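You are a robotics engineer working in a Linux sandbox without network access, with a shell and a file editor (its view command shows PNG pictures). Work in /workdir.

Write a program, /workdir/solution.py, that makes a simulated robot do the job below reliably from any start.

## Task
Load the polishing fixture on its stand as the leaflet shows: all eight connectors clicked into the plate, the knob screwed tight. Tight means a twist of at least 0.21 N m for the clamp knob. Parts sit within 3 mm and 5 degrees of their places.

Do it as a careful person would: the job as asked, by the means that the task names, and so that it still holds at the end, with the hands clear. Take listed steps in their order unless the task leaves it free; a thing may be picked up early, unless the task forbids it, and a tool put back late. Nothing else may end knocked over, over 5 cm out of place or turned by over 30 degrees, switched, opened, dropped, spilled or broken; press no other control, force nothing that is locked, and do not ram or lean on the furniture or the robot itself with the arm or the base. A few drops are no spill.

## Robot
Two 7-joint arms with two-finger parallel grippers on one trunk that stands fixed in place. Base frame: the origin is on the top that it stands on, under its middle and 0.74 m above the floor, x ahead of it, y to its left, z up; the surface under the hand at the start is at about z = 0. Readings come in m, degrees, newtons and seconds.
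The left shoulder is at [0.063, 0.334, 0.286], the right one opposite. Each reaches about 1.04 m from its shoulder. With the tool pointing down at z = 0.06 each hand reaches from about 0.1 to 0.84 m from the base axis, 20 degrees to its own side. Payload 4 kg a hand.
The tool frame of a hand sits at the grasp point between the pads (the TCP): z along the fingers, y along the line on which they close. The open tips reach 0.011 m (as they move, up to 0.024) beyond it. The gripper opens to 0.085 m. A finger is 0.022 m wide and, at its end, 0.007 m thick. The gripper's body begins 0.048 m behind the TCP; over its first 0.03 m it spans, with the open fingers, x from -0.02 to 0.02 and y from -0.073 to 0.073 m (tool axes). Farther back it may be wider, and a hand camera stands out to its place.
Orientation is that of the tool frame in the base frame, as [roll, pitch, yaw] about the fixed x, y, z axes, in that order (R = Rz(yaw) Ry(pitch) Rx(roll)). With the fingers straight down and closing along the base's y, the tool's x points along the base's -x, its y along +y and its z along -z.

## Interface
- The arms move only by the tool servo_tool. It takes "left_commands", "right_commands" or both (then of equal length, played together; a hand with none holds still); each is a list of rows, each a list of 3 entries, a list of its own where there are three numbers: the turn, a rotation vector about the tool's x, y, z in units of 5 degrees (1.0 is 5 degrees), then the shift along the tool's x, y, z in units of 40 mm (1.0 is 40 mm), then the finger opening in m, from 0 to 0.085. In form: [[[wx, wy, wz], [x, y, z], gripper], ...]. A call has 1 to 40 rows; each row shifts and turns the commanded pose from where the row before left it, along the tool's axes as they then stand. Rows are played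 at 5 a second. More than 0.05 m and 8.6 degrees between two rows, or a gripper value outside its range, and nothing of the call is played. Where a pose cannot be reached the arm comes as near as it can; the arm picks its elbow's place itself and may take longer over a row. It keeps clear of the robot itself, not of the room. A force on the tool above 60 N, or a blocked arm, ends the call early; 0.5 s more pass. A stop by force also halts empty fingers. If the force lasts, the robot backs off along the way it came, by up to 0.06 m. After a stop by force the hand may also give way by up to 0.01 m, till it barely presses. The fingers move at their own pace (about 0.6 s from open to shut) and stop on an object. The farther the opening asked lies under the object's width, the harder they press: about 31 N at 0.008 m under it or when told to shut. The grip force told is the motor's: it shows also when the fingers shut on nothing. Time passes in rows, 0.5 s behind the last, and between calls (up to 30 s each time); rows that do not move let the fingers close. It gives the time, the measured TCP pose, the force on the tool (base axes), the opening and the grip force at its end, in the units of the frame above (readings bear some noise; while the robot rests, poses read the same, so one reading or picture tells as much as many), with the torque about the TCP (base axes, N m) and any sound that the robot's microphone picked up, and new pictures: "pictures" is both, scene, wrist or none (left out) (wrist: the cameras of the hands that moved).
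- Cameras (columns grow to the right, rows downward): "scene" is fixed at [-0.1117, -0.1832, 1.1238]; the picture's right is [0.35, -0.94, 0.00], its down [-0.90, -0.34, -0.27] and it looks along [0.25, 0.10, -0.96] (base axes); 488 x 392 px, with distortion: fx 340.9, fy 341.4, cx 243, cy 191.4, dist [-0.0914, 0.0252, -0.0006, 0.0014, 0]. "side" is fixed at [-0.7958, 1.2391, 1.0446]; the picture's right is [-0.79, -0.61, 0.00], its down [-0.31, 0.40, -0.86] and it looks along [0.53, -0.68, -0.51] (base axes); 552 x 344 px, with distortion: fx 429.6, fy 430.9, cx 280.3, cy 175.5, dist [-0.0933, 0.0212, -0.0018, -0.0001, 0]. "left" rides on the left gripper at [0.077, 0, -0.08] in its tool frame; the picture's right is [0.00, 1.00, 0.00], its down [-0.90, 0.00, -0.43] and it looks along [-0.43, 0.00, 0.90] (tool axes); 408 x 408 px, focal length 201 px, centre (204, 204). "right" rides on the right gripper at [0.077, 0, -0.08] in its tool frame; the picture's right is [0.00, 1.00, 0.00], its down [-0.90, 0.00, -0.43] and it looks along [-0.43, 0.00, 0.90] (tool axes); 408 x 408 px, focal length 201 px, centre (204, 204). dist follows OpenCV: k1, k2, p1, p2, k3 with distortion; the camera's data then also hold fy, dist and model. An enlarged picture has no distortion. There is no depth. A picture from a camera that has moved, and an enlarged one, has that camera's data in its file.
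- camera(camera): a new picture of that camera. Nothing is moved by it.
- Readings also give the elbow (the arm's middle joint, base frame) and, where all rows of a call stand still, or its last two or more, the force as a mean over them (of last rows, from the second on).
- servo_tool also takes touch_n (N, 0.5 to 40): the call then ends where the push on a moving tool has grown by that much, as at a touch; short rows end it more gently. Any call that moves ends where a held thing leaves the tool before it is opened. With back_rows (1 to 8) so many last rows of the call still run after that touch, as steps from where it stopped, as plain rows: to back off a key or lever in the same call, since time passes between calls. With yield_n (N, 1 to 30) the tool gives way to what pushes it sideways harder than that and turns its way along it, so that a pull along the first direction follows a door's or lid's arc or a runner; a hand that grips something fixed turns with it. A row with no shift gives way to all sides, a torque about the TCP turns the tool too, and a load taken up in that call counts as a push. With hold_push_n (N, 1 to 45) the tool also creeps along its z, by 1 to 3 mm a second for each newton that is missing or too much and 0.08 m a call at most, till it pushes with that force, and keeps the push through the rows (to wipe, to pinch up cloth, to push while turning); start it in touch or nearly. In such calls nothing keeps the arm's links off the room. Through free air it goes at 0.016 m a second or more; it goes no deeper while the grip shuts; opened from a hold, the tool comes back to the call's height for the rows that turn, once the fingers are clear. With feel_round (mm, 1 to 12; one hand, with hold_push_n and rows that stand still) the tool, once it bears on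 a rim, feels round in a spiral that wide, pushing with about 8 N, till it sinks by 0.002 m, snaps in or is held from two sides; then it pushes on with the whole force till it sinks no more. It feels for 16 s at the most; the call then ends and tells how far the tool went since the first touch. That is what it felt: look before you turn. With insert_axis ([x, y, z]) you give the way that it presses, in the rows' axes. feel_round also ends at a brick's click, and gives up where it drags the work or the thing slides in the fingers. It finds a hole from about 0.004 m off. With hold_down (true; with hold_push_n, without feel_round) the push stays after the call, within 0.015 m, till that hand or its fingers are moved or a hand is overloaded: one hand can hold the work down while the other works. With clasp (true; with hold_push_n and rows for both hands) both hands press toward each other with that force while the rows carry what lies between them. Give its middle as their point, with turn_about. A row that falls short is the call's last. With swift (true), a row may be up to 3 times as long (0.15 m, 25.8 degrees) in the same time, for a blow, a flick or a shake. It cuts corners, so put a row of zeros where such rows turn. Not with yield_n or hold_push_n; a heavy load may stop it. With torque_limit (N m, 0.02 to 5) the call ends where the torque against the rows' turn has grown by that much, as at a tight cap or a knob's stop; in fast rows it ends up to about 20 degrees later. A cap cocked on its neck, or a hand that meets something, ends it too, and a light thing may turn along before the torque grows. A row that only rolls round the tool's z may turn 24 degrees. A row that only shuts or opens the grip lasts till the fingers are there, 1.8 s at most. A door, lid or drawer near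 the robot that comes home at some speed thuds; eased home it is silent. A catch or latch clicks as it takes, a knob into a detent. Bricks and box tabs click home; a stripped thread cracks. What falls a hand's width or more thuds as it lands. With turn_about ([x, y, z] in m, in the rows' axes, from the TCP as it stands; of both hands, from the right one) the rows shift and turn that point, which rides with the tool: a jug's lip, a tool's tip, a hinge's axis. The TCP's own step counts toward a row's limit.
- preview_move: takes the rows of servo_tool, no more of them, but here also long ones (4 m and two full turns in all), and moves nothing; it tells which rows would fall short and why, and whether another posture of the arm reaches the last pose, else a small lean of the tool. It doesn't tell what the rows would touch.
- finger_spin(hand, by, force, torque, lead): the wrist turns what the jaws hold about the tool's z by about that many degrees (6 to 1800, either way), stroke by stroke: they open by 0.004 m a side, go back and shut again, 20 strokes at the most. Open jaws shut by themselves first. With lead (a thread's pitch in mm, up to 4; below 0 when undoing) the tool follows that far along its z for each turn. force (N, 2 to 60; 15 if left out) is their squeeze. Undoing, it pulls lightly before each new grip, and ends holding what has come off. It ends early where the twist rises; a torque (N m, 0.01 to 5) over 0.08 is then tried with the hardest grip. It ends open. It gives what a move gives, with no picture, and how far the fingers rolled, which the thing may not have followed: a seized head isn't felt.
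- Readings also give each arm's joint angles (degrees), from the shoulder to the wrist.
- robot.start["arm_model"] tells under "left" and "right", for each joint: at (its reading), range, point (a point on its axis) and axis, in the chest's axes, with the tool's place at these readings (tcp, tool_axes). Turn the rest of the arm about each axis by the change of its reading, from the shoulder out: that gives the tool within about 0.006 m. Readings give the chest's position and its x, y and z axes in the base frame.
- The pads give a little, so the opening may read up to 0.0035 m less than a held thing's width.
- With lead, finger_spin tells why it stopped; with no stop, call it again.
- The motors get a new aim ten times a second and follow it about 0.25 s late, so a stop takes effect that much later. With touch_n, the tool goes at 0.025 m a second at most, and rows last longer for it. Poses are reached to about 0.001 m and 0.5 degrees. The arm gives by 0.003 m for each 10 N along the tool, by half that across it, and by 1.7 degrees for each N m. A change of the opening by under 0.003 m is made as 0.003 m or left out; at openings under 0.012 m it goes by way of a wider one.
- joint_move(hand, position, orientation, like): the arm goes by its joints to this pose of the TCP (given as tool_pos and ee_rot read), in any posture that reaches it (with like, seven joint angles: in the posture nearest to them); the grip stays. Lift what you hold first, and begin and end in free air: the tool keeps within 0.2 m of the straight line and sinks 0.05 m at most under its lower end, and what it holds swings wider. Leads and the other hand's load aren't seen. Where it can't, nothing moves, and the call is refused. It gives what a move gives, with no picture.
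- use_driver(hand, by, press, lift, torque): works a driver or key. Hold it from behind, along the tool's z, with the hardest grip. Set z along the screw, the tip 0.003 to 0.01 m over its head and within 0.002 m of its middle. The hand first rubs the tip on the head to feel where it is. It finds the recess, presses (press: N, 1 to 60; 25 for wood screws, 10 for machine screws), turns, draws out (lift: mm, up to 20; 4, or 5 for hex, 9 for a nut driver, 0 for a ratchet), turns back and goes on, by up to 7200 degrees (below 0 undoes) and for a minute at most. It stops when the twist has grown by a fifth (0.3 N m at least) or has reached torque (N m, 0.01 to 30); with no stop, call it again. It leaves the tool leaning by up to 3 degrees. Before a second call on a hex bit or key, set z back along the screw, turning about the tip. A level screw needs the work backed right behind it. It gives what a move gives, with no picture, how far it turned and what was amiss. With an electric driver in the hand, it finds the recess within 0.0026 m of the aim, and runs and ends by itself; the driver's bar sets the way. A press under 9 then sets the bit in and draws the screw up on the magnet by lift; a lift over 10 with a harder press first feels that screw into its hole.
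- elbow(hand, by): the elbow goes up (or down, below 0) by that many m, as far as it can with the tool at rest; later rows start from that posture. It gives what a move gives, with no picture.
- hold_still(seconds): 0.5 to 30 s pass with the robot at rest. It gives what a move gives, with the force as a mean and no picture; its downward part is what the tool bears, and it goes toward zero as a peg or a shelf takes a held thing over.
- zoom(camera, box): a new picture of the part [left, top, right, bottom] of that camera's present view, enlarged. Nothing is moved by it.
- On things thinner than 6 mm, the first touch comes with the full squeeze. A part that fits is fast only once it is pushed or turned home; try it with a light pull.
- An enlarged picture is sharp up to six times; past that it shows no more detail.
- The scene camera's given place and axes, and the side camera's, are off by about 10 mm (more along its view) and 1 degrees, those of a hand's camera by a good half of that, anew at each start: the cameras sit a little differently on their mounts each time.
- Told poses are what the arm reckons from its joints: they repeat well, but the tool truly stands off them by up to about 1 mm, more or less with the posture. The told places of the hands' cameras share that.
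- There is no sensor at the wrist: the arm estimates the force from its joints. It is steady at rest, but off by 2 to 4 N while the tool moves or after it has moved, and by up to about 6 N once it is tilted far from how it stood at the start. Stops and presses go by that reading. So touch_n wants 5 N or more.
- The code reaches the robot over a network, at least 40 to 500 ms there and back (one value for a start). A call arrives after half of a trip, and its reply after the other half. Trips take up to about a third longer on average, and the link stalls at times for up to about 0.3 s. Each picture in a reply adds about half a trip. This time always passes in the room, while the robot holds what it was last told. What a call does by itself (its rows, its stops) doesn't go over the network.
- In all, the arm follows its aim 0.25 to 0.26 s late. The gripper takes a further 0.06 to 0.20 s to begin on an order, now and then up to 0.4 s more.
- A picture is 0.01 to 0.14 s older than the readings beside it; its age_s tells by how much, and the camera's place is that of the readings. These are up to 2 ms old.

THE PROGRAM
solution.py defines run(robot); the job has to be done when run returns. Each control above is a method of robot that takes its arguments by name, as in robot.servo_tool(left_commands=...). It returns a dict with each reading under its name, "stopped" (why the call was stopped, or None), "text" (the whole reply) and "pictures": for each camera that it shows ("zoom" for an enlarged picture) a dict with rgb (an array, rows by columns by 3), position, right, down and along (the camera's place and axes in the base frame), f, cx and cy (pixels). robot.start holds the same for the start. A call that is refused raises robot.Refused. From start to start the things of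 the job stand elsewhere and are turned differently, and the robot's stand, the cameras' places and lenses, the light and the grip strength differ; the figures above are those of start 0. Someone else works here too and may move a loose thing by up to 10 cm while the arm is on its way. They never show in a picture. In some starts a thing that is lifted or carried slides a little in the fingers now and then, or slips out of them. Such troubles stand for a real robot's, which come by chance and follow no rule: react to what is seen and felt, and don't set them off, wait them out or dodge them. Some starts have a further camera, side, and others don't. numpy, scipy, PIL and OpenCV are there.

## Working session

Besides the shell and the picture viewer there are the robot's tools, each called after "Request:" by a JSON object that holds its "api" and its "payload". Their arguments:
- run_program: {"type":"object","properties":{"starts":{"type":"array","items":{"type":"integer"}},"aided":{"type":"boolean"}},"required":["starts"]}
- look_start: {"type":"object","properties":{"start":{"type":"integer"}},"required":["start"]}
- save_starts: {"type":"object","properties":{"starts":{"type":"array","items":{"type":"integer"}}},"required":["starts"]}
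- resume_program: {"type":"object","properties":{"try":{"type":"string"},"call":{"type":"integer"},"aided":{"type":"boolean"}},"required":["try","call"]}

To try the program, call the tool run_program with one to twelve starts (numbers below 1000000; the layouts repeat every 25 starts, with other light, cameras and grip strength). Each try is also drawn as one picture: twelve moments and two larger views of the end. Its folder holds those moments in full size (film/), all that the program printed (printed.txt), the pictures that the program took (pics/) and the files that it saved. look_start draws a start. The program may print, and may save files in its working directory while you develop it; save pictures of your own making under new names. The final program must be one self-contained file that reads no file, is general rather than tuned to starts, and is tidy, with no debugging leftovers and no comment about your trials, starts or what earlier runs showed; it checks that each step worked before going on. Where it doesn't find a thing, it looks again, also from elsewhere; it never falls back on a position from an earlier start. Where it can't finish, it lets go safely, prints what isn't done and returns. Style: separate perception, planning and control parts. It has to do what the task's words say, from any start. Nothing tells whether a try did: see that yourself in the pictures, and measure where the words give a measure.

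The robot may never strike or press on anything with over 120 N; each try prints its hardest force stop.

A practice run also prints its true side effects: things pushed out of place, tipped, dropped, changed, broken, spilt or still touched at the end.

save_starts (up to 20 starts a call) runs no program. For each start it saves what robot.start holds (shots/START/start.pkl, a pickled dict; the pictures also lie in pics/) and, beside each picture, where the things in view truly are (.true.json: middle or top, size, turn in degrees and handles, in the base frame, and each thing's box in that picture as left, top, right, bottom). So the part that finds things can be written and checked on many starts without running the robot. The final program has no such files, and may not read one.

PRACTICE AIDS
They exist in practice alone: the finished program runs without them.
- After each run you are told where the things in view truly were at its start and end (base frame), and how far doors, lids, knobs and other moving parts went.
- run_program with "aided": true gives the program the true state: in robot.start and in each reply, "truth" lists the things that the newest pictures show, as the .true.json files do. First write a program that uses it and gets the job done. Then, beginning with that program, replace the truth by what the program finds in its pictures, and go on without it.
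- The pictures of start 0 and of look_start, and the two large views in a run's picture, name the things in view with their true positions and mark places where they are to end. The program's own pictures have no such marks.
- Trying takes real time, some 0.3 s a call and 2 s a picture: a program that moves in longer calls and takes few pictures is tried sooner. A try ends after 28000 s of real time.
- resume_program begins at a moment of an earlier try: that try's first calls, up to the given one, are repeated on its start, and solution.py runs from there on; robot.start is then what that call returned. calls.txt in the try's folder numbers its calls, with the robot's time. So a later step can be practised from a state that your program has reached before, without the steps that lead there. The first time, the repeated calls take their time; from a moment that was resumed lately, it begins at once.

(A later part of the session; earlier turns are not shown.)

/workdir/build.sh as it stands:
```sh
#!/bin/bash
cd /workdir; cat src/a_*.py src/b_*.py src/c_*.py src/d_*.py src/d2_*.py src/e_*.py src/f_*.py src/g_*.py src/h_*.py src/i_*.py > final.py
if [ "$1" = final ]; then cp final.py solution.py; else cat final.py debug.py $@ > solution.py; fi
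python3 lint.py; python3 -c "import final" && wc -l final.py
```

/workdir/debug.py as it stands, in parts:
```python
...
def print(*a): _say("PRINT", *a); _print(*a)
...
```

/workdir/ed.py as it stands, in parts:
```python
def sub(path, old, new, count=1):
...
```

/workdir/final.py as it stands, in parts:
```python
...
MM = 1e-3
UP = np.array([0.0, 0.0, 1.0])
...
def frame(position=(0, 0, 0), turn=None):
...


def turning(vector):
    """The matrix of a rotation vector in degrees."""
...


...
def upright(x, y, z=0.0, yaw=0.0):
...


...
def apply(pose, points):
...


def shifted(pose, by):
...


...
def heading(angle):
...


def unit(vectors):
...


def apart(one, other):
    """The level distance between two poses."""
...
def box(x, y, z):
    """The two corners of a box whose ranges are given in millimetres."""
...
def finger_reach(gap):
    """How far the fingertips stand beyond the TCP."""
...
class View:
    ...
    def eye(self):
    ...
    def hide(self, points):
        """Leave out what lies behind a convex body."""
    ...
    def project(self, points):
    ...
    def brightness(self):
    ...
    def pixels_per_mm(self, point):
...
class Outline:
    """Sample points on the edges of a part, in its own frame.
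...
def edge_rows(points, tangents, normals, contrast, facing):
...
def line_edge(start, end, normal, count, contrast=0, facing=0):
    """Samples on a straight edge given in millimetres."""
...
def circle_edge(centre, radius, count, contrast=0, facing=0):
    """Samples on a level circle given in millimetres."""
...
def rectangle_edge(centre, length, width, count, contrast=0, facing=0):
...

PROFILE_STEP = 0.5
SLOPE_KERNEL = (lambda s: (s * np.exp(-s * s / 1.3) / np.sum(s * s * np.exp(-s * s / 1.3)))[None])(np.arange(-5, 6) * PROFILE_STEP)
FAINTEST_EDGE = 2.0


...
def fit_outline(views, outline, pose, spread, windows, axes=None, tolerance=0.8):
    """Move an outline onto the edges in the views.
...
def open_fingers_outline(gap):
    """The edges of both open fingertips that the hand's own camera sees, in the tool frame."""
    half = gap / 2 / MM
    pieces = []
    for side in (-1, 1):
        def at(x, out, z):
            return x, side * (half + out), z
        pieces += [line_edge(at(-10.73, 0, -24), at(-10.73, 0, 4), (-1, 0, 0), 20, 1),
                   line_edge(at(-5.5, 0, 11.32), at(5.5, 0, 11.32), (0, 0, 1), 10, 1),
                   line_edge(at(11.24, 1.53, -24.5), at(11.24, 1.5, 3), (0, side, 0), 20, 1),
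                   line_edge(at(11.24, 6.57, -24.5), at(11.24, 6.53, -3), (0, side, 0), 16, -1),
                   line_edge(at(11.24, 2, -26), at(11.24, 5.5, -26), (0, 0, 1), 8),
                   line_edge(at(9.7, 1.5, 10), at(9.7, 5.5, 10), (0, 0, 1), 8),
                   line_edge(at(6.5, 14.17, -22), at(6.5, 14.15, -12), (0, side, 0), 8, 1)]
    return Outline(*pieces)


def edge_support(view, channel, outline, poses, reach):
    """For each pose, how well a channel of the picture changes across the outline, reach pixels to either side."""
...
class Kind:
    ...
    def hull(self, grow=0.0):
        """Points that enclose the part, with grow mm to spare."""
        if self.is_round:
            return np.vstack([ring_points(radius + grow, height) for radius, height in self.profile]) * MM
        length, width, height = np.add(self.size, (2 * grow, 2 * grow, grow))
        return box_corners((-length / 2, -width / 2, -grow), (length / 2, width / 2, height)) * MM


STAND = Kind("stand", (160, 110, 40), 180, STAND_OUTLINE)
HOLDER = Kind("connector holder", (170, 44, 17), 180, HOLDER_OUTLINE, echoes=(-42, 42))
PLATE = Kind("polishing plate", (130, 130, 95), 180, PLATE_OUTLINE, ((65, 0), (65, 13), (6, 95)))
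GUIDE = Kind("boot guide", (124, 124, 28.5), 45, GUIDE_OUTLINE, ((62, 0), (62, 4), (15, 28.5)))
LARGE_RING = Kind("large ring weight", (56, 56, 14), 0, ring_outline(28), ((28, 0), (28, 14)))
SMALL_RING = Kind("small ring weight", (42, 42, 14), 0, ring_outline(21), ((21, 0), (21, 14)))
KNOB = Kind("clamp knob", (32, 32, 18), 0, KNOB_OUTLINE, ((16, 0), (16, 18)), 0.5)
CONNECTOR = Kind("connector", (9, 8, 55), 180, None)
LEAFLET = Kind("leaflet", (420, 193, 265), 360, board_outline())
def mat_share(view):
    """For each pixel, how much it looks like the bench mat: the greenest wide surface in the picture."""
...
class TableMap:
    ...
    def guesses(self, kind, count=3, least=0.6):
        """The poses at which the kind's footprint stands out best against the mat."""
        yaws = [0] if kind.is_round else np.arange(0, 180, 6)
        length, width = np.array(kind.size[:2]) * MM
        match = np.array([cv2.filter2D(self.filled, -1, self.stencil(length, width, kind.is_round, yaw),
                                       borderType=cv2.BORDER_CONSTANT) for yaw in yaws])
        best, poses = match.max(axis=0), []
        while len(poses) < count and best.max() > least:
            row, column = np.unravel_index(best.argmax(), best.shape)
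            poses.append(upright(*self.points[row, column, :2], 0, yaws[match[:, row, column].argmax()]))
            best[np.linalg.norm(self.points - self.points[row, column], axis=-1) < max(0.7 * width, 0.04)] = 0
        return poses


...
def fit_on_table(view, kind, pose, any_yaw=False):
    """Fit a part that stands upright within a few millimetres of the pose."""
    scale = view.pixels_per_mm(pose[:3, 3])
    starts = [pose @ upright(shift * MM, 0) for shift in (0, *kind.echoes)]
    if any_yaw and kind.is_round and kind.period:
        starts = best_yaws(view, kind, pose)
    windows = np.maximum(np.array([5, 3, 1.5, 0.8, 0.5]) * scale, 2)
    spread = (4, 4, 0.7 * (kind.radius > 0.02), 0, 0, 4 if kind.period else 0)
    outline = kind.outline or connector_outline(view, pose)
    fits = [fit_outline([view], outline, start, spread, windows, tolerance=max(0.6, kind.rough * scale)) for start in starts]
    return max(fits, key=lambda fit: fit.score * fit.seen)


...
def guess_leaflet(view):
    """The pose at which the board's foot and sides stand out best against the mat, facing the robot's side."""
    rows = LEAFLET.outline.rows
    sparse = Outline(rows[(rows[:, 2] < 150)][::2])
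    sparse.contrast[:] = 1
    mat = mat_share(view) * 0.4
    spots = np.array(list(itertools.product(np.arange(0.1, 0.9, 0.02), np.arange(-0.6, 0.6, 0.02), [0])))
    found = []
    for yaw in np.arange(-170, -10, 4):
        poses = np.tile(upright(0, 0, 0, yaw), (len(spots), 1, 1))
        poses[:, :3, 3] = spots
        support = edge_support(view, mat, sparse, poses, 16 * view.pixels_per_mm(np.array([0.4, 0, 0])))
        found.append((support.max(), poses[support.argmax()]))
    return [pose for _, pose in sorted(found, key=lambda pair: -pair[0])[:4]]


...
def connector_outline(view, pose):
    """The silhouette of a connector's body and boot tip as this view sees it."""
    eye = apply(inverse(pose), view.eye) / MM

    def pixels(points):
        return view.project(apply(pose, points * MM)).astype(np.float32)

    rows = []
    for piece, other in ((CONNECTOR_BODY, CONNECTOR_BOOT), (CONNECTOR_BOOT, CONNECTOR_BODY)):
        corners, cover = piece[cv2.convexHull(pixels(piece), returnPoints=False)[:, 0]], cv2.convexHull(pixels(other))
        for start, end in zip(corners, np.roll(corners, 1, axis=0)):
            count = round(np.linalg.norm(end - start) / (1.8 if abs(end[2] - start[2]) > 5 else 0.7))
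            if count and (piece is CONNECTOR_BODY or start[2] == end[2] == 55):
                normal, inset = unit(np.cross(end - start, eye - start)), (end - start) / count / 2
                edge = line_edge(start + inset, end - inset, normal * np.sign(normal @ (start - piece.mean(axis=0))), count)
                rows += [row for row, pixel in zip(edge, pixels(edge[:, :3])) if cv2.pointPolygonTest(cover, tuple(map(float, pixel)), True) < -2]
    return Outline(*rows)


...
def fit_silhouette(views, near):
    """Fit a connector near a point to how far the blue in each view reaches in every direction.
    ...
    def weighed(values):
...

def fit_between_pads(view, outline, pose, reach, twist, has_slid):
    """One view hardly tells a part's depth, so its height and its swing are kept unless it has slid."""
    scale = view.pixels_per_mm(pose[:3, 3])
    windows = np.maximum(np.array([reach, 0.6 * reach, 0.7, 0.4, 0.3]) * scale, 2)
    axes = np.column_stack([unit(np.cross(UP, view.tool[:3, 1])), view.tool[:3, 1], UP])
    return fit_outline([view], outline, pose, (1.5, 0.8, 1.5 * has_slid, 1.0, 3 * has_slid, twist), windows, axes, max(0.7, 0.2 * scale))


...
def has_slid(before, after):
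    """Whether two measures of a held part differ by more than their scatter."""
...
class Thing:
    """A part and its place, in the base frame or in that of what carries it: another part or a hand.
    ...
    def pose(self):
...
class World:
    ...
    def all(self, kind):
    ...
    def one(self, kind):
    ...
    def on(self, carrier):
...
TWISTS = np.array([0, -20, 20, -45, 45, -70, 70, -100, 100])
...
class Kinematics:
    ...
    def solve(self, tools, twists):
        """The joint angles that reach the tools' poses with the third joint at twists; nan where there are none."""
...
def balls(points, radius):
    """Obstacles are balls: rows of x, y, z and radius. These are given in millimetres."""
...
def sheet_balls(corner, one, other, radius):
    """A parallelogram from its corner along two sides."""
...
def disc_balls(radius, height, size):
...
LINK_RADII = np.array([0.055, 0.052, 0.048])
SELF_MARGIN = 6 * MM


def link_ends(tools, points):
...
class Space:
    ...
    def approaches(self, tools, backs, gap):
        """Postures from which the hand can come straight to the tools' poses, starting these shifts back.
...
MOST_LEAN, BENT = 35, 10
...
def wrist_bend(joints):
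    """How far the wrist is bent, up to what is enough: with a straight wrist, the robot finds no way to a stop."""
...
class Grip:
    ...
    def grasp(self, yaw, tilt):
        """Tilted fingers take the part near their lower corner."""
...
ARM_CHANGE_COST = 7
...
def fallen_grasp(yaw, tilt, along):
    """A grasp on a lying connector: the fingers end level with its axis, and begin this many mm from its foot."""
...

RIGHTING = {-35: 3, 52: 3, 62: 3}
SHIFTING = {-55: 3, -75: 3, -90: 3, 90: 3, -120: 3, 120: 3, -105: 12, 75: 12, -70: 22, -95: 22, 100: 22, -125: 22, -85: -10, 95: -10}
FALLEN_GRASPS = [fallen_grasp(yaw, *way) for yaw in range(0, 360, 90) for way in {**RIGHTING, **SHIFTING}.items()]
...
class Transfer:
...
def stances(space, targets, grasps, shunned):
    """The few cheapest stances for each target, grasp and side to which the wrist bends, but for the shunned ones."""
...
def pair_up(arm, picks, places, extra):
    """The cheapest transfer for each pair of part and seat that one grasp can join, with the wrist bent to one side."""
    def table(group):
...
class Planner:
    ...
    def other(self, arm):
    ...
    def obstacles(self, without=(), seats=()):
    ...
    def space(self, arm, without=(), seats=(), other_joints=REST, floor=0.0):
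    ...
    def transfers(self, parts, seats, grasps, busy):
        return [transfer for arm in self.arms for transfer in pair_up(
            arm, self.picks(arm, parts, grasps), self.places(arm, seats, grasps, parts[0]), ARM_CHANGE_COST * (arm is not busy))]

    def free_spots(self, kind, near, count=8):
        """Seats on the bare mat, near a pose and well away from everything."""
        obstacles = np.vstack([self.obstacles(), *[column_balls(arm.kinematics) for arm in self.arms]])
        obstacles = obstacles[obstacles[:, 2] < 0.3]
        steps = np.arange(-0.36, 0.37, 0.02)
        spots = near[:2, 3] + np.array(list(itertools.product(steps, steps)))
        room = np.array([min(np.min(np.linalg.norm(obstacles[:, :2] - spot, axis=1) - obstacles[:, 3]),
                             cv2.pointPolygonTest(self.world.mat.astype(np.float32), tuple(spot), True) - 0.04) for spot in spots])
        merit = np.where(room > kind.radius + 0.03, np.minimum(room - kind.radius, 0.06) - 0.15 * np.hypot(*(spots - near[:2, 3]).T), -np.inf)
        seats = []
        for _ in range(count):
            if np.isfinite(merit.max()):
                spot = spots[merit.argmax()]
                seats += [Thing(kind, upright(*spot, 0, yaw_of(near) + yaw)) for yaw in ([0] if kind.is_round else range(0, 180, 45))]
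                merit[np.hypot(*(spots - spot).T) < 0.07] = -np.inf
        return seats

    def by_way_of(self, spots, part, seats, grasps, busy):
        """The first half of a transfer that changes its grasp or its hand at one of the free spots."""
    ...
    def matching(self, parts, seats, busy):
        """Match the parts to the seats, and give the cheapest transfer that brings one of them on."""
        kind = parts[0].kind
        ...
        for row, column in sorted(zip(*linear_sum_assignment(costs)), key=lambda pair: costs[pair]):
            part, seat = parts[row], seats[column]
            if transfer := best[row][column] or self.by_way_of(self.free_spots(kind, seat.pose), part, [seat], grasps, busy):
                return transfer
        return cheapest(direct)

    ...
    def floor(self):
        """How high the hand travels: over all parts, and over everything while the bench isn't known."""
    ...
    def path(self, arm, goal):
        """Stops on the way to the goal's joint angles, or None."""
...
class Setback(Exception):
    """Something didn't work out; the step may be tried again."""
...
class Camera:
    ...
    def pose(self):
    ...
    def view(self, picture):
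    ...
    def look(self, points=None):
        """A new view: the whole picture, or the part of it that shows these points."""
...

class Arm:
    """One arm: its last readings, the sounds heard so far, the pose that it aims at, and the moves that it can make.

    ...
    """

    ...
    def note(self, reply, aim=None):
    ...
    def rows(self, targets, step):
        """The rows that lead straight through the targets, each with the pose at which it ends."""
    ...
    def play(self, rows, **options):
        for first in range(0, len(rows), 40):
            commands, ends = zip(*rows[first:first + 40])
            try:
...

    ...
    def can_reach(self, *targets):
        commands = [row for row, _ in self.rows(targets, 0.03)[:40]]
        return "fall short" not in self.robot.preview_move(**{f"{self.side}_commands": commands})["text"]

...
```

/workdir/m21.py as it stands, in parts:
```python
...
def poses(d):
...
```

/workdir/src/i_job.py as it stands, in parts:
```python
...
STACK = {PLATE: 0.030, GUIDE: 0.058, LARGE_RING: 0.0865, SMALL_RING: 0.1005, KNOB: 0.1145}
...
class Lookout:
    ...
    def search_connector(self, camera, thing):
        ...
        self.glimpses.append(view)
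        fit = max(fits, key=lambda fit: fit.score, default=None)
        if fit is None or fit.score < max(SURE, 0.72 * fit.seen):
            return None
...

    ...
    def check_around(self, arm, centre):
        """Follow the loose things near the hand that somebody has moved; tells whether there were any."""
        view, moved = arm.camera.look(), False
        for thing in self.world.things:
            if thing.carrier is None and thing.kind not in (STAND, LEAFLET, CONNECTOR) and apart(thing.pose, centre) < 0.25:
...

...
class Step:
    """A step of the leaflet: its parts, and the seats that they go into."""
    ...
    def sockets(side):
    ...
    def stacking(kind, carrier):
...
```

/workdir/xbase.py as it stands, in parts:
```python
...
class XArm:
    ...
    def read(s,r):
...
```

```bash
cd /workdir; cat > wrap.py <<'E'
import ast,glob,io,tokenize
W=120
for p in sorted(glob.glob('src/*.py')):
    s=open(p).read(); before=ast.dump(ast.parse(s)); skip=set()
    while True:
        L=s.split('\n'); long=[i for i,l in enumerate(L) if len(l)>W and l not in skip]
        if not long: break
        i=long[0]; stack=[]; cands=[]; prev=None
        for t in tokenize.generate_tokens(io.StringIO(s).readline):
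            if t.start[0]==i+1 and stack and prev and prev.end[0]==i+1:
                rank={'for':0,'if':1,'and':2,'or':2}.get(t.string, 2 if prev.string==',' else 4 if t.string in '+-' and prev.end[1]<t.start[1] and prev.string not in '(,[=' else None)
                if rank is not None:
                    ind=stack[-1]+1; a=L[i][:t.start[1]].rstrip(); b=' '*ind+L[i][t.start[1]:]
                    if len(a)<=W and len(b)<=W and len(b)<len(L[i])-5: cands.append((len(stack),rank,-len(a),a,b))
            if t.type==tokenize.OP and t.string in '([{': stack.append(t.start[1])
            elif t.type==tokenize.OP and t.string in ')]}': stack.pop()
            prev=t
        if cands and min(cands)[0]<=2:
            c=min(cands); L[i:i+1]=c[3:]; s='\n'.join(L); print('   ',c[3]); print('   ',c[4])
        else: skip.add(L[i]); print('MANUAL',p,i+1); print(L[i])
    assert ast.dump(ast.parse(s))==before
    import sys
    if len(sys.argv)>1: open(p,'w').write(s)
E
python3 wrap.py
```

```text
        return edge_rows(np.linspace(start, end, count), unit(np.subtract(end, start, dtype=float)), normal, contrast,
                         facing)
        sides = [(0, length / 2, width / 2), (90, width / 2, length / 2), (180, length / 2, width / 2),
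                 (270, width / 2, length / 2)]
MANUAL src/b_view.py 126
SLOPE_KERNEL = (lambda s: (s * np.exp(-s * s / 1.3) / np.sum(s * s * np.exp(-s * s / 1.3)))[None])(np.arange(-5, 6) * PROFILE_STEP)
        across *= np.where(np.sum(across * (view.project(points + 1e-4 * normals[index]) - pixels), axis=1) < 0, -1,
                           1)[:, None]
    HOLDER_OUTLINE = Outline(slab_edge(170, 44, 8, 1.5, 10, 0),
                             *[rectangle_edge(spot + 17 * UP, 16.78, 15.8, 4, -1) for spot in SLOT_SPOTS])
    KNOB_CAP_OUTLINE = Outline(circle_edge((0, 0, 17.4), 12.3, 40), circle_edge((0, 0, 16.2), 13.52, 40),
                               circle_edge((0, 0, 6), 15.85, 30, 1, 1))
        return Outline(line_edge(foot - 0.95 * side, foot + 0.95 * side, -up, 30),
                       line_edge(top - 0.95 * side, top + 0.95 * side, up, 20),
                       *[line_edge(foot + sign * side + 10 * up, top + sign * side - 10 * up, (sign, 0, 0), 20)
                         for sign in (-1, 1)])
MANUAL src/c_parts.py 118
        return np.hypot(*point[:2]) < self.radius if self.is_round else np.all(np.abs(point[:2]) < np.multiply(self.size[:2], MM / 2))
                    edge = line_edge(start + inset, end - inset, normal * np.sign(normal @ (start - piece.mean(axis=0))),
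                                     count)
                    rows += [row for row, pixel in zip(edge, pixels(edge[:, :3]))
                             if cv2.pointPolygonTest(cover, tuple(map(float, pixel)), True) < -2]
            return upright(*near + values[:3] * MM,
                           values[3]) @ frame(turn=turning((0, -values[4], 0))) @ frame(-20 * MM * UP)
                change = least_squares(lambda change: weighed(values + free * change), np.zeros(5), loss="cauchy",
                                       f_scale=scale, max_nfev=30)
MANUAL src/d2_conn.py 92
    """The poses of a held part after it has slid sideways and down (mm) and swung between the pads, and those three amounts."""
        return fit_outline([view], outline, pose, (1.5, 0.8, 1.5 * has_slid, 1.0, 3 * has_slid, twist), windows, axes,
                           max(0.7, 0.2 * scale))
        return 4 * share + edge.max(axis=0)[foot] + edge[0, tip] + 0.7 * (wide[foot + 14]
                                                                          - wide[foot - 14]) - 0.4 * blue[0, tip + 14]
MANUAL src/d2_conn.py 155
                                    for x, back in ((-11, 36), (11, 36), (11, 2), (6, -0.5), (-11, 0)) for out in (-0.7, 7)]))
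        return np.linalg.norm(after[:3, 3] - before[:3, 3]) > 1.6 * MM or np.linalg.norm(after[:3, 2]
                                                                                         - before[:3, 2]) > np.radians(2.8)
        return slid if has_slid(pose, slid.pose) and (slid.score > steady.score + 0.05
                                                      or has_slid(pose, steady.pose)) else steady
            out = np.hypot(x, y) - length / 2 if is_round else np.maximum(np.abs(along) - length / 2,
                                                                          np.abs(across) - width / 2)
        best = poses[edge_support(view, view.brightness(), kind.outline, poses,
                                  max(1.5, 2 * view.pixels_per_mm(pose[:3, 3]))).argmax()]
        fits = [fit_outline([view], outline, start, spread, windows, tolerance=max(0.6, kind.rough * scale))
                for start in starts]
        rests = [frame(kind.radius * np.sin(np.radians(lean)) * UP, turning(lean * heading(direction)))
                 for lean, direction in LEANING]
        channels, blur, found = (view.brightness(),
                                 0.4 * mat_share(view)), max(1.5, step / MM * view.pixels_per_mm(near[:3, 3])), []
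        fits = [fit_outline([view], kind.outline, start, (4, 4, 5, 5, 5, 4 * bool(kind.period)), windows,
                            tolerance=tolerance) for start in starts]
MANUAL src/d_search.py 161
    """The move that takes a fixed camera from its told place to the one from which it sees the (kind, pose) landmarks."""
MANUAL src/f_arm.py 44
        bend = np.arccos(np.clip((x * x + y * y + z * z - self.upper ** 2 - self.fore ** 2) / (2 * self.upper * self.fore), -1, 0.995))
                step = np.linalg.solve(slopes @ slopes.transpose(0, 2, 1) + 1e-6 * np.eye(3),
                                       slopes @ (wrists - points[:, 5])[..., None])
            joints[:, 4:] = np.degrees([sign[4] * np.arctan2(rest[:, 1, 2], rest[:, 0, 2]),
                                        np.arccos(np.clip(rest[:, 2, 2], -1, 1)),
            joints = self.solve(np.repeat(tools, len(TWISTS), axis=0), np.tile(TWISTS, len(tools))).reshape(len(tools), -1,
                                                                                                            7)
MANUAL src/f_arm.py 74
        """The matrix that takes a force of the tool to the way by which the arm gives: its large joints and its drive are springs."""
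        return balls(np.linspace(start, end, int(np.linalg.norm(np.subtract(end, start)) / (0.7 * np.min(radius))) + 2),
                     radius)
        return balls([np.add(corner, np.multiply(a, one) + np.multiply(b, other)) for a, b in itertools.product(*steps)],
                     radius)
        return np.vstack([sheet_balls(foot - side, 2 * side, top - foot, 13),
                          sheet_balls(back - 0.9 * side, 1.8 * side, top - back - 20 * UP, 28), *cheeks])
MANUAL src/f_arm.py 125
    STAND: np.vstack([sheet_balls((-73, -48, -2), (146, 0, 0), (0, 96, 0), 12), disc_balls(39, 23, 10), balls([(-26, 0, 35), (26, 0, 35)], 6)]),
MANUAL src/f_arm.py 127
    PLATE: np.vstack([disc_balls(65, 5, 8), balls((0, 0, 18), 14), rod_balls((0, 0, 30), (0, 0, 78), 6.5), rod_balls((0, 0, 84), (0, 0, 91), 4.7)]),
MANUAL src/f_arm.py 132
    CONNECTOR: np.vstack([rod_balls((0, 0, 4), (0, 0, 21), 5.8), rod_balls((0, 0, 27), (0, 0, 40), 4), rod_balls((0, 0, 44), (0, 0, 53), 2.8)]),
                      rod_balls((-10, 0, 100), (-160, 0, 710), 26), rod_balls((-160, 0, 710), (-140, 0, 850), 30),
                      balls((-130, 0, 880), 90)])
    HAND_BODY = np.array([box((-40, 40), (-40, 40), (-130, -78)), box((0, 70), (-22, 22), (-120, -86)),
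                          box((55, 108), (-24, 24), (-118, -70)),
        return tools[:, 2, 3] + np.min(tools[:, 2, :3] @ boxes.mean(axis=1).T
                                       - np.abs(tools[:, 2, :3]) @ (boxes[:, 1] - boxes[:, 0]).T / 2, axis=1)
        lowest = poses[:, 2, 3] + np.minimum(2 * half * poses[:, 2, 2], 0) - kind.radius * np.hypot(poses[:, 2, 0],
                                                                                                    poses[:, 2, 1])
        return balls((low + size * (np.array(list(np.ndindex(*counts.astype(int)))) + 0.5)) / MM,
                     np.linalg.norm(size) / 2 / MM)
                column = np.array([shifted(tools[index], share * backs[index])
                                   for share in (0, 0.06, 0.14, 0.26, 0.45, 0.7, 1)])
                points = np.vstack([np.linspace(a, b, 3, endpoint=False) for a, b in zip(path, path[1:])]
                                   + [path[-1]])[::-1]
                    stops = [k for k in range(index + 2, len(points))
                             if wrist_bend(points[k]) == BENT or k == len(points) - 1]
    SHIFTING = {-55: 3, -75: 3, -90: 3, 90: 3, -120: 3, 120: 3, -105: 12, 75: 12, -70: 22, -95: 22, 100: 22, -125: 22,
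                -85: -10, 95: -10}
            return [np.array(column)
                    for column in zip(*[(id(s.target), s.grasp.yaw, s.grasp.tilt, s.joints, s.cost) for s in group])]
        (parts, yaws, tilts, above, costs), (seats, seat_yaws, seat_tilts, above_seat,
                                             seat_costs) = table(picks), table(places)
            things = [thing
                      for thing in [*self.world.things, *seats] if thing not in without and thing.carrier not in self.arms]
            return [stance for seat in seats
                    for stance in stances(self.space(arm, [seat, part], seats), [seat], grasps, arm.shunned)]
                arm, self.picks(arm, parts, grasps), self.places(arm, seats, grasps, parts[0]),
                                                                          ARM_CHANGE_COST * (arm is not busy))]
                                 cv2.pointPolygonTest(self.world.mat.astype(np.float32), tuple(spot), True) - 0.04)
                             for spot in spots])
            merit = np.where(room > kind.radius + 0.03,
                             np.minimum(room - kind.radius, 0.06) - 0.15 * np.hypot(*(spots - near[:2, 3]).T), -np.inf)
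                    seats += [Thing(kind, upright(*spot, 0, yaw_of(near) + yaw))
                              for yaw in ([0] if kind.is_round else range(0, 180, 45))]
                if transfer := best[row][column] or self.by_way_of(self.free_spots(kind, seat.pose), part, [seat], grasps,
                                                                   busy):
                return [stance
                        for stance in self.places(arm, targets, grasps, part) if stance.joints[5] * arm.joints[5] > 0]
            tools = np.array([frame(point - sight * height / -sight[2] - turn @ SIGHT_LINE[:3, 3], turn)
                              for turn, sight, height in sights])
                costs, joints = self.space(arm, floor=self.floor() + 0.02).approaches(tools, np.zeros((len(tools), 3)),
                                                                                      arm.gap)
            return self.view(self.robot.zoom(camera=self.name,
                                             box=[int(edge) for edge in (*low, *high)])["pictures"]["zoom"])
MANUAL src/h_control.py 75
        self.aim = aim if aim is not None and not self.stopped and np.linalg.norm(aim[:3, 3] - self.pose[:3, 3]) < give else self.pose
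                poses = [frame(start[:3, 3] + shift * share, start[:3, :3] @ turning(turn * share))
                         for share in np.linspace(0, 1, count + 1)]
MANUAL src/h_control.py 85
            rows += [([*np.round([turn / 5 / count, shift @ before[:3, :3] / 0.04 / count], 6).tolist(), float(self.opening)], after)
                    self.note(self.robot.servo_tool(**{f"{self.side}_commands": list(commands)}, pictures="none",
                                                    **options), ends[-1])
                self.note(self.robot.joint_move(hand=self.side, position=pose[:3, 3].tolist(),
                                                orientation=orientation.tolist(), like=joints.tolist()), pose)
            fits = [fit_silhouette([view, other], spot)
                    for other in self.glimpses[-3:] if np.linalg.norm(view.eye - other.eye) > 0.04]
            for thing in [thing for thing in self.world.lost
                          if thing.place is not None and apart(thing.pose, frame(centre)) < 0.3]:
MANUAL src/i_job.py 80
        """Register the scene camera on the things found so far, and find the leaflet, the mat and the partition in it."""
            self.world.lost += [Thing(kind, None)
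                                for kind in (STAND, HOLDER, HOLDER, PLATE, GUIDE, LARGE_RING, SMALL_RING, KNOB)]
                if thing.carrier is None and thing.kind not in (STAND, LEAFLET, CONNECTOR) and apart(thing.pose,
                                                                                                     centre) < 0.25:
    ENTRIES = {PLATE: 10 * MM, CONNECTOR: 10 * MM, GUIDE: 67 * MM, LARGE_RING: 38.5 * MM, SMALL_RING: 24.5 * MM,
               KNOB: 10.5 * MM}
                if "snap" in arm.heard or arm.stopped or apart(arm.pose,
                                                               start) > 2.2 * MM or start[2, 3] - arm.pose[2, 3] > 7 * MM:
MANUAL src/i_job.py 388
        """The knob is tight once the twist has risen to the torque after its whole thread; if it jams early, it is undone."""
        return [stacking(PLATE, stand), Step(world.on(far), sockets(1)), Step(world.on(near), sockets(-1)),
                stacking(GUIDE, plate),
```

```bash
cd /workdir; rm wrap.py; cat > t.py <<'E'
from ed import *
def S(p):
    return lambda a,b: sub('src/'+p,a,b)
s=S('b_view.py')
s('''    return edge_rows(np.linspace(start, end, count), unit(np.subtract(end, start, dtype=float)), normal, contrast, facing)''',
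'''    tangent = unit(np.subtract(end, start, dtype=float))
    return edge_rows(np.linspace(start, end, count), tangent, normal, contrast, facing)''')
s('''    sides = [(0, length / 2, width / 2), (90, width / 2, length / 2), (180, length / 2, width / 2), (270, width / 2, length / 2)]''',
'''    x, y = length / 2, width / 2
    sides = [(0, x, y), (90, y, x), (180, x, y), (270, y, x)]''')
s('''PROFILE_STEP = 0.5
SLOPE_KERNEL = (lambda s: (s * np.exp(-s * s / 1.3) / np.sum(s * s * np.exp(-s * s / 1.3)))[None])(np.arange(-5, 6) * PROFILE_STEP)
FAINTEST_EDGE = 2.0
''','''def slope_kernel(offsets):
    weights = offsets * np.exp(-offsets * offsets / 1.3)
    return weights[None] / np.sum(offsets * weights)


PROFILE_STEP = 0.5
SLOPE_KERNEL = slope_kernel(np.arange(-5, 6) * PROFILE_STEP)
FAINTEST_EDGE = 2.0
''')
s('''    across *= np.where(np.sum(across * (view.project(points + 1e-4 * normals[index]) - pixels), axis=1) < 0, -1, 1)[:, None]''',
'''    outward = view.project(points + 1e-4 * normals[index]) - pixels
    across *= np.where(np.sum(across * outward, axis=1) < 0, -1, 1)[:, None]''')
s=S('c_parts.py')
s('''10, 0), *[rectangle_edge(spot + 17''','''10, 0),
                         *[rectangle_edge(spot + 17''')
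s('''13.52, 40), circle_edge((0, 0, 6), 15.85, 30, 1, 1))''','''13.52, 40),
                           circle_edge((0, 0, 6), 15.85, 30, 1, 1))''')
s('''    return Outline(line_edge(foot - 0.95 * side, foot + 0.95 * side, -up, 30), line_edge(top - 0.95 * side, top + 0.95 * side, up, 20),
                   *[line_edge(foot + sign * side + 10 * up, top + sign * side - 10 * up, (sign, 0, 0), 20) for sign in (-1, 1)])''',
'''    sides = [line_edge(foot + sign * side + 10 * up, top + sign * side - 10 * up, (sign, 0, 0), 20) for sign in (-1, 1)]
    return Outline(line_edge(foot - 0.95 * side, foot + 0.95 * side, -up, 30),
                   line_edge(top - 0.95 * side, top + 0.95 * side, up, 20), *sides)''')
s('''        return np.hypot(*point[:2]) < self.radius if self.is_round else np.all(np.abs(point[:2]) < np.multiply(self.size[:2], MM / 2))''',
'''        if self.is_round:
            return np.hypot(*point[:2]) < self.radius
        return np.all(np.abs(point[:2]) < np.multiply(self.size[:2], MM / 2))''')
s=S('d2_conn.py')
s('''                normal, inset = unit(np.cross(end - start, eye - start)), (end - start) / count / 2
                edge = line_edge(start + inset, end - inset, normal * np.sign(normal @ (start - piece.mean(axis=0))), count)
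                rows += [row for row, pixel in zip(edge, pixels(edge[:, :3])) if cv2.pointPolygonTest(cover, tuple(map(float, pixel)), True) < -2]''',
'''                normal, inset = unit(np.cross(end - start, eye - start)), (end - start) / count / 2
                normal *= np.sign(normal @ (start - piece.mean(axis=0)))
                edge = line_edge(start + inset, end - inset, normal, count)
                rows += [row for row, pixel in zip(edge, pixels(edge[:, :3]))
                         if cv2.pointPolygonTest(cover, tuple(map(float, pixel)), True) < -2]''')
s('''        return upright(*near + values[:3] * MM, values[3]) @ frame(turn=turning((0, -values[4], 0))) @ frame(-20 * MM * UP)''',
'''        shift, yaw, lean = values[:3] * MM, *values[3:]
        return upright(*near + shift, yaw) @ frame(turn=turning((0, -lean, 0))) @ frame(-20 * MM * UP)''')
s('''            change = least_squares(lambda change: weighed(values + free * change), np.zeros(5), loss="cauchy", f_scale=scale, max_nfev=30)
            values = values + free * change.x''','''            found = least_squares(lambda change: weighed(values + free * change), np.zeros(5),
                                  loss="cauchy", f_scale=scale, max_nfev=30)
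            values = values + free * found.x''')
s('''"""The poses of a held part after it has slid sideways and down (mm) and swung between the pads, and those three amounts."""''',
'''"""The poses of a held part that has slid sideways and down (mm) and swung between the pads, and those amounts."""''')
s('''    return fit_outline([view], outline, pose, (1.5, 0.8, 1.5 * has_slid, 1.0, 3 * has_slid, twist), windows, axes, max(0.7, 0.2 * scale))''',
'''    spread = (1.5, 0.8, 1.5 * loose, 1.0, 3 * loose, twist)
    return fit_outline([view], outline, pose, spread, windows, axes, max(0.7, 0.2 * scale))''')
s('reach, twist, has_slid):','reach, twist, loose):')
s('are kept unless it has slid."""','are kept unless it is loose."""')
s('''    return 4 * share + edge.max(axis=0)[foot] + edge[0, tip] + 0.7 * (wide[foot + 14] - wide[foot - 14]) - 0.4 * blue[0, tip + 14]''',
'''    at_foot = edge.max(axis=0)[foot] + 0.7 * (wide[foot + 14] - wide[foot - 14])
    at_tip = edge[0, tip] - 0.4 * blue[0, tip + 14]
    return 4 * share + at_foot + at_tip''')
s('''    for side in (-1, 1):
        view.hide(apply(view.tool, [(x * MM, side * (view.gap / 2 + out * MM), finger_reach(view.gap) - back * MM)
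                                    for x, back in ((-11, 36), (11, 36), (11, 2), (6, -0.5), (-11, 0)) for out in (-0.7, 7)]))''',
'''    pad = (-11, 36), (11, 36), (11, 2), (6, -0.5), (-11, 0)
    for side in (-1, 1):
        view.hide(apply(view.tool, [(x * MM, side * (view.gap / 2 + out * MM), finger_reach(view.gap) - back * MM)
                                    for x, back in pad for out in (-0.7, 7)]))''')
s('''    return np.linalg.norm(after[:3, 3] - before[:3, 3]) > 1.6 * MM or np.linalg.norm(after[:3, 2] - before[:3, 2]) > np.radians(2.8)''',
'''    swing, shift = np.linalg.norm((after - before)[:3, 2:], axis=0)
    return shift > 1.6 * MM or swing > np.radians(2.8)''')
s('''    return slid if has_slid(pose, slid.pose) and (slid.score > steady.score + 0.05 or has_slid(pose, steady.pose)) else steady''',
'''    convincing = slid.score > steady.score + 0.05 or has_slid(pose, steady.pose)
    return slid if convincing and has_slid(pose, slid.pose) else steady''')
s=S('d_search.py')
s('''        out = np.hypot(x, y) - length / 2 if is_round else np.maximum(np.abs(along) - length / 2, np.abs(across) - width / 2)''',
'''        if is_round:
            out = np.hypot(x, y) - length / 2
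        else:
            out = np.maximum(np.abs(along) - length / 2, np.abs(across) - width / 2)''')
s('''    best = poses[edge_support(view, view.brightness(), kind.outline, poses, max(1.5, 2 * view.pixels_per_mm(pose[:3, 3]))).argmax()]''',
'''    reach = max(1.5, 2 * view.pixels_per_mm(pose[:3, 3]))
    best = poses[edge_support(view, view.brightness(), kind.outline, poses, reach).argmax()]''')
s('''    outline = kind.outline or connector_outline(view, pose)
    fits = [fit_outline([view], outline, start, spread, windows, tolerance=max(0.6, kind.rough * scale)) for start in starts]''',
'''    outline, tolerance = kind.outline or connector_outline(view, pose), max(0.6, kind.rough * scale)
    fits = [fit_outline([view], outline, start, spread, windows, tolerance=tolerance) for start in starts]''')
s('''turning(lean * heading(direction))) for lean''','''turning(lean * heading(direction)))
             for lean''')
s('''    channels, blur, found = (view.brightness(), 0.4 * mat_share(view)), max(1.5, step / MM * view.pixels_per_mm(near[:3, 3])), []''',
'''    channels, found = (view.brightness(), 0.4 * mat_share(view)), []
    blur = max(1.5, step / MM * view.pixels_per_mm(near[:3, 3]))''')
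s('''    fits = [fit_outline([view], kind.outline, start, (4, 4, 5, 5, 5, 4 * bool(kind.period)), windows, tolerance=tolerance) for start in starts]''',
'''    spread = (4, 4, 5, 5, 5, 4 if kind.period else 0)
    fits = [fit_outline([view], kind.outline, start, spread, windows, tolerance=tolerance) for start in starts]''')
s('''"""The move that takes a fixed camera from its told place to the one from which it sees the (kind, pose) landmarks."""''',
'''"""The move from a fixed camera's told place to the one from which it sees the (kind, pose) landmarks."""''')
s=S('f_arm.py')
s('''        bend = np.arccos(np.clip((x * x + y * y + z * z - self.upper ** 2 - self.fore ** 2) / (2 * self.upper * self.fore), -1, 0.995))''',
'''        stretch = (x * x + y * y + z * z - self.upper ** 2 - self.fore ** 2) / (2 * self.upper * self.fore)
        bend = np.arccos(np.clip(stretch, -1, 0.995))''')
s('''1e-6 * np.eye(3), slopes @ (wrists''','''1e-6 * np.eye(3),
                                   slopes @ (wrists''')
s('''rest[:, 0, 2]), np.arccos(''','''rest[:, 0, 2]),
                                    np.arccos(''')
s('''        joints = self.solve(np.repeat(tools, len(TWISTS), axis=0), np.tile(TWISTS, len(tools))).reshape(len(tools), -1, 7)
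''','''        joints = self.solve(np.repeat(tools, len(TWISTS), axis=0), np.tile(TWISTS, len(tools)))
        joints = joints.reshape(len(tools), -1, 7)
''')
s('''"""The matrix that takes a force of the tool to the way by which the arm gives: its large joints and its drive are springs."""''',
'''"""The matrix that takes a force of the tool to how far the arm gives: joints and drive act as springs."""''')
s('''    return balls(np.linspace(start, end, int(np.linalg.norm(np.subtract(end, start)) / (0.7 * np.min(radius))) + 2), radius)''',
'''    count = int(np.linalg.norm(np.subtract(end, start)) / (0.7 * np.min(radius))) + 2
    return balls(np.linspace(start, end, count), radius)''')
s('''    return balls([np.add(corner, np.multiply(a, one) + np.multiply(b, other)) for a, b in itertools.product(*steps)], radius)''',
'''    return balls(np.add(corner, np.array(list(itertools.product(*steps))) @ np.array([one, other])), radius)''')
s('''top - foot, 13), sheet_balls(back''','''top - foot, 13),
                      sheet_balls(back''')
s('''disc_balls(39, 23, 10), balls(''','''disc_balls(39, 23, 10),
                      balls(''')
s('''(0, 0, 78), 6.5), rod_balls''','''(0, 0, 78), 6.5),
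                      rod_balls''')
s('''(0, 0, 40), 4), rod_balls''','''(0, 0, 40), 4),
                          rod_balls''')
s('''(-140, 0, 850), 30), balls''','''(-140, 0, 850), 30),
                  balls''')
s('''box((0, 70), (-22, 22), (-120, -86)), box((55, 108), (-24, 24), (-118, -70)),
                      box((0, 86), (-56, 56), (-175, -128)), box(''','''box((0, 70), (-22, 22), (-120, -86)),
                      box((55, 108), (-24, 24), (-118, -70)), box((0, 86), (-56, 56), (-175, -128)),
                      box(''')
s('''    return tools[:, 2, 3] + np.min(tools[:, 2, :3] @ boxes.mean(axis=1).T - np.abs(tools[:, 2, :3]) @ (boxes[:, 1] - boxes[:, 0]).T / 2, axis=1)''',
'''    middles, halves = boxes.mean(axis=1).T, (boxes[:, 1] - boxes[:, 0]).T / 2
    return tools[:, 2, 3] + np.min(tools[:, 2, :3] @ middles - np.abs(tools[:, 2, :3]) @ halves, axis=1)''')
s('''kind.radius * np.hypot(poses[:, 2, 0], poses[:, 2, 1])''','''kind.radius * np.hypot(*poses[:, 2, :2].T)''')
s('''    return balls((low + size * (np.array(list(np.ndindex(*counts.astype(int)))) + 0.5)) / MM, np.linalg.norm(size) / 2 / MM)''',
'''    centres = low + size * (np.array(list(np.ndindex(*counts.astype(int)))) + 0.5)
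    return balls(centres / MM, np.linalg.norm(size) / 2 / MM)''')
s('''            column = np.array([shifted(tools[index], share * backs[index]) for share in (0, 0.06, 0.14, 0.26, 0.45, 0.7, 1)])''',
'''            column = np.array([shifted(tools[index], share * backs[index]) for share in APPROACH_SHARES])''')
s('''SELF_MARGIN = 6 * MM
''','''SELF_MARGIN = 6 * MM
APPROACH_SHARES = (0, 0.06, 0.14, 0.26, 0.45, 0.7, 1)
''')
s=S('g_plan.py')
s('''            points = np.vstack([np.linspace(a, b, 3, endpoint=False) for a, b in zip(path, path[1:])] + [path[-1]])[::-1]
''','''            thirds = [np.linspace(start, end, 3, endpoint=False) for start, end in zip(path, path[1:])]
            points = np.vstack([*thirds, path[-1]])[::-1]
''')
s('''                stops = [k for k in range(index + 2, len(points)) if wrist_bend(points[k]) == BENT or k == len(points) - 1]''',
'''                stops = [k for k in range(index + 2, len(points))
                         if wrist_bend(points[k]) == BENT or k == len(points) - 1]''')
s('''SHIFTING = {-55: 3, -75: 3, -90: 3, 90: 3, -120: 3, 120: 3, -105: 12, 75: 12, -70: 22, -95: 22, 100: 22, -125: 22, -85: -10, 95: -10}
FALLEN_GRASPS = [fallen_grasp(yaw, *way) for yaw in range(0, 360, 90) for way in {**RIGHTING, **SHIFTING}.items()]''',
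'''RIGHTING_WAYS = [(-35, 3), (52, 3), (62, 3)]
SHIFTING_WAYS = [(-55, 3), (-75, 3), (-90, 3), (90, 3), (-120, 3), (120, 3), (-105, 12), (75, 12),
                 (-70, 22), (-95, 22), (100, 22), (-125, 22), (-85, -10), (95, -10)]
FALLEN_GRASPS = [fallen_grasp(yaw, *way) for yaw in range(0, 360, 90) for way in RIGHTING_WAYS + SHIFTING_WAYS]''')
s('''RIGHTING = {-35: 3, 52: 3, 62: 3}
''','')
s('''        return [np.array(column) for column in zip(*[(id(s.target), s.grasp.yaw, s.grasp.tilt, s.joints, s.cost) for s in group])]
''','''        rows = [(id(one.target), one.grasp.yaw, one.grasp.tilt, one.joints, one.cost) for one in group]
        return [np.array(column) for column in zip(*rows)]
''')
s('''    (parts, yaws, tilts, above, costs), (seats, seat_yaws, seat_tilts, above_seat, seat_costs) = table(picks), table(places)
''','''    parts, yaws, tilts, above, costs = table(picks)
    seats, seat_yaws, seat_tilts, above_seat, seat_costs = table(places)
''')
s('''        things = [thing for thing in [*self.world.things, *seats] if thing not''','''        things = [thing for thing in [*self.world.things, *seats]
                  if thing not''')
s('''        return [stance for seat in seats for stance in stances(self.space(arm, [seat, part], seats)''','''        return [stance for seat in seats
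                for stance in stances(self.space(arm, [seat, part], seats)''')
s('''        return [transfer for arm in self.arms for transfer in pair_up(
            arm, self.picks(arm, parts, grasps), self.places(arm, seats, grasps, parts[0]), ARM_CHANGE_COST * (arm is not busy))]''',
'''        found = []
        for arm in self.arms:
            picks, places = self.picks(arm, parts, grasps), self.places(arm, seats, grasps, parts[0])
            found += pair_up(arm, picks, places, ARM_CHANGE_COST * (arm is not busy))
        return found''')
s('''        room = np.array([min(np.min(np.linalg.norm(obstacles[:, :2] - spot, axis=1) - obstacles[:, 3]),
                             cv2.pointPolygonTest(self.world.mat.astype(np.float32), tuple(spot), True) - 0.04) for spot in spots])
        merit = np.where(room > kind.radius + 0.03, np.minimum(room - kind.radius, 0.06) - 0.15 * np.hypot(*(spots - near[:2, 3]).T), -np.inf)
        seats = []
''','''        mat = self.world.mat.astype(np.float32)
        room = np.array([min(np.min(np.linalg.norm(obstacles[:, :2] - spot, axis=1) - obstacles[:, 3]),
                             cv2.pointPolygonTest(mat, tuple(spot), True) - 0.04) for spot in spots]) - kind.radius
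        merit = np.where(room > 0.03, np.minimum(room, 0.06) - 0.15 * np.hypot(*(spots - near[:2, 3]).T), -np.inf)
        seats, yaws = [], [0] if kind.is_round else range(0, 180, 45)
''')
s('''for yaw in ([0] if kind.is_round else range(0, 180, 45))]''','''for yaw in yaws]''')
s('''            part, seat = parts[row], seats[column]
            if transfer := best[row][column] or self.by_way_of(self.free_spots(kind, seat.pose), part, [seat], grasps, busy):
''','''            part, seat, transfer = parts[row], seats[column], best[row][column]
            transfer = transfer or self.by_way_of(self.free_spots(kind, seat.pose), part, [seat], grasps, busy)
            if transfer:
''')
s('''            return [stance for stance in self.places(arm, targets, grasps, part) if stance.joints[5] * arm.joints[5] > 0]''',
'''            return [one for one in self.places(arm, targets, grasps, part) if one.joints[5] * arm.joints[5] > 0]''')
s('''SIGHT_LINE[:3, 3], turn) for turn, sight''','''SIGHT_LINE[:3, 3], turn)
                          for turn, sight''')
s('''            costs, joints = self.space(arm, floor=self.floor() + 0.02).approaches(tools, np.zeros((len(tools), 3)), arm.gap)''',
'''            space = self.space(arm, floor=self.floor() + 0.02)
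            costs, joints = space.approaches(tools, np.zeros((len(tools), 3)), arm.gap)''')
s=S('h_control.py')
s('''        return self.view(self.robot.zoom(camera=self.name, box=[int(edge) for edge in (*low, *high)])["pictures"]["zoom"])''',
'''        reply = self.robot.zoom(camera=self.name, box=[int(edge) for edge in (*low, *high)])
        return self.view(reply["pictures"]["zoom"])''')
s('''        self.aim = aim if aim is not None and not self.stopped and np.linalg.norm(aim[:3, 3] - self.pose[:3, 3]) < give else self.pose''',
'''        followed = aim is not None and not self.stopped and np.linalg.norm(aim[:3, 3] - self.pose[:3, 3]) < give
        self.aim = aim if followed else self.pose''')
s('''            poses = [frame(start[:3, 3] + shift * share, start[:3, :3] @ turning(turn * share)) for share in np.linspace(0, 1, count + 1)]
            rows += [([*np.round([turn / 5 / count, shift @ before[:3, :3] / 0.04 / count], 6).tolist(), float(self.opening)], after)
                     for before, after in zip(poses, poses[1:])]
''','''            poses = [frame(start[:3, 3] + shift * share, start[:3, :3] @ turning(turn * share))
                     for share in np.linspace(0, 1, count + 1)]
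            for before, after in zip(poses, poses[1:]):
                motion = np.round([turn / ROW_TURN / count, shift @ before[:3, :3] / ROW_SHIFT / count], 6)
                rows.append(([*motion.tolist(), float(self.opening)], after))
''')
s('''class Arm:
''','''ROW_TURN, ROW_SHIFT, MOST_ROWS = 5, 0.04, 40


class Arm:
''')
s('range(0, len(rows), 40)','range(0, len(rows), MOST_ROWS)'); s('first + 40]','first + MOST_ROWS]'); s('0.03)[:40]]','0.03)[:MOST_ROWS]]')
s('''                self.note(self.robot.servo_tool(**{f"{self.side}_commands": list(commands)}, pictures="none", **options), ends[-1])
            except self.robot.Refused as refusal:
                raise Setback(f"a move was refused: {refusal}") from refusal
''','''                reply = self.robot.servo_tool(**{f"{self.side}_commands": list(commands)}, pictures="none", **options)
            except self.robot.Refused as refusal:
                raise Setback(f"a move was refused: {refusal}") from refusal
            self.note(reply, ends[-1])
''')
s('''            self.note(self.robot.joint_move(hand=self.side, position=pose[:3, 3].tolist(), orientation=orientation.tolist(), like=joints.tolist()), pose)
        except self.robot.Refused as refusal:
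            raise Setback(f"a joint move was refused: {refusal}") from refusal
''','''            reply = self.robot.joint_move(hand=self.side, position=pose[:3, 3].tolist(),
                                          orientation=orientation.tolist(), like=joints.tolist())
        except self.robot.Refused as refusal:
            raise Setback(f"a joint move was refused: {refusal}") from refusal
        self.note(reply, pose)
''')
s=S('i_job.py')
s('''        fits = [fit_silhouette([view, other], spot) for other in self.glimpses[-3:] if np.linalg.norm(view.eye - other.eye) > 0.04]
        self.glimpses.append(view)
        fit = max(fits, key''','''        others = [other for other in self.glimpses[-3:] if np.linalg.norm(view.eye - other.eye) > 0.04]
        self.glimpses.append(view)
        fit = max((fit_silhouette([view, other], spot) for other in others), key''')
s('''key=lambda fit: fit.score, default=None)
        if fit is None or fit.score <''','''key=lambda fit: fit.score, default=None)
        if fit is None or fit.score <''')
s('''        for thing in [thing for thing in self.world.lost if thing.place is not None and apart(thing.pose, frame(centre)) < 0.3]:
''','''        seen_before = [thing for thing in self.world.lost if thing.place is not None]
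        for thing in [thing for thing in seen_before if apart(thing.pose, frame(centre)) < 0.3]:
''')
s('''"""Register the scene camera on the things found so far, and find the leaflet, the mat and the partition in it."""''',
'''"""Register the scene camera on the things found so far; then it shows leaflet, mat and partition."""''')
s('''        self.world.lost += [Thing(kind, None) for kind in (STAND, HOLDER, HOLDER, PLATE, GUIDE, LARGE_RING, SMALL_RING, KNOB)]''',
'''        self.world.lost += [Thing(kind, None) for kind in (STAND, HOLDER, HOLDER, *STACK)]''')
s('''            if thing.carrier is None and thing.kind not in (STAND, LEAFLET, CONNECTOR) and apart(thing.pose, centre) < 0.25:''',
'''            if thing.kind not in (STAND, LEAFLET, CONNECTOR) and apart(thing.pose, centre) < 0.25:''')
s('''        view, moved = arm.camera.look(), False
        for thing in self.world.things:''','''        view, moved = arm.camera.look(), False
        for thing in self.world.on(None):''')
s('''ENTRIES = {PLATE: 10 * MM, CONNECTOR: 10 * MM, GUIDE: 67 * MM, LARGE_RING: 38.5 * MM, SMALL_RING: 24.5 * MM, KNOB: 10.5 * MM}''',
'''ENTRIES = {PLATE: 0.010, CONNECTOR: 0.010, GUIDE: 0.067, LARGE_RING: 0.0385, SMALL_RING: 0.0245, KNOB: 0.0105}''')
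s('''            if "snap" in arm.heard or arm.stopped or apart(arm.pose, start) > 2.2 * MM or start[2, 3] - arm.pose[2, 3] > 7 * MM:''',
'''            astray = apart(arm.pose, start) > 2.2 * MM or start[2, 3] - arm.pose[2, 3] > 7 * MM
            if "snap" in arm.heard or arm.stopped or astray:''')
s('''"""The knob is tight once the twist has risen to the torque after its whole thread; if it jams early, it is undone."""''',
'''"""The knob is tight once the twist rises to the torque at the thread's end; if it jams early, it is undone."""''')
s('''Step(world.on(near), sockets(-1)), stacking(GUIDE, plate),
            *[stacking''','''Step(world.on(near), sockets(-1)),
            stacking(GUIDE, plate), *[stacking''')
E
cp final.py old/final_before_wrap.py; python3 t.py && ./build.sh | tail -4; awk 'length>120 {print NR": "$0}' final.py
```

```text
unknown attrs {'x': 721}
unused attrs []
long lines []
2236 final.py
```

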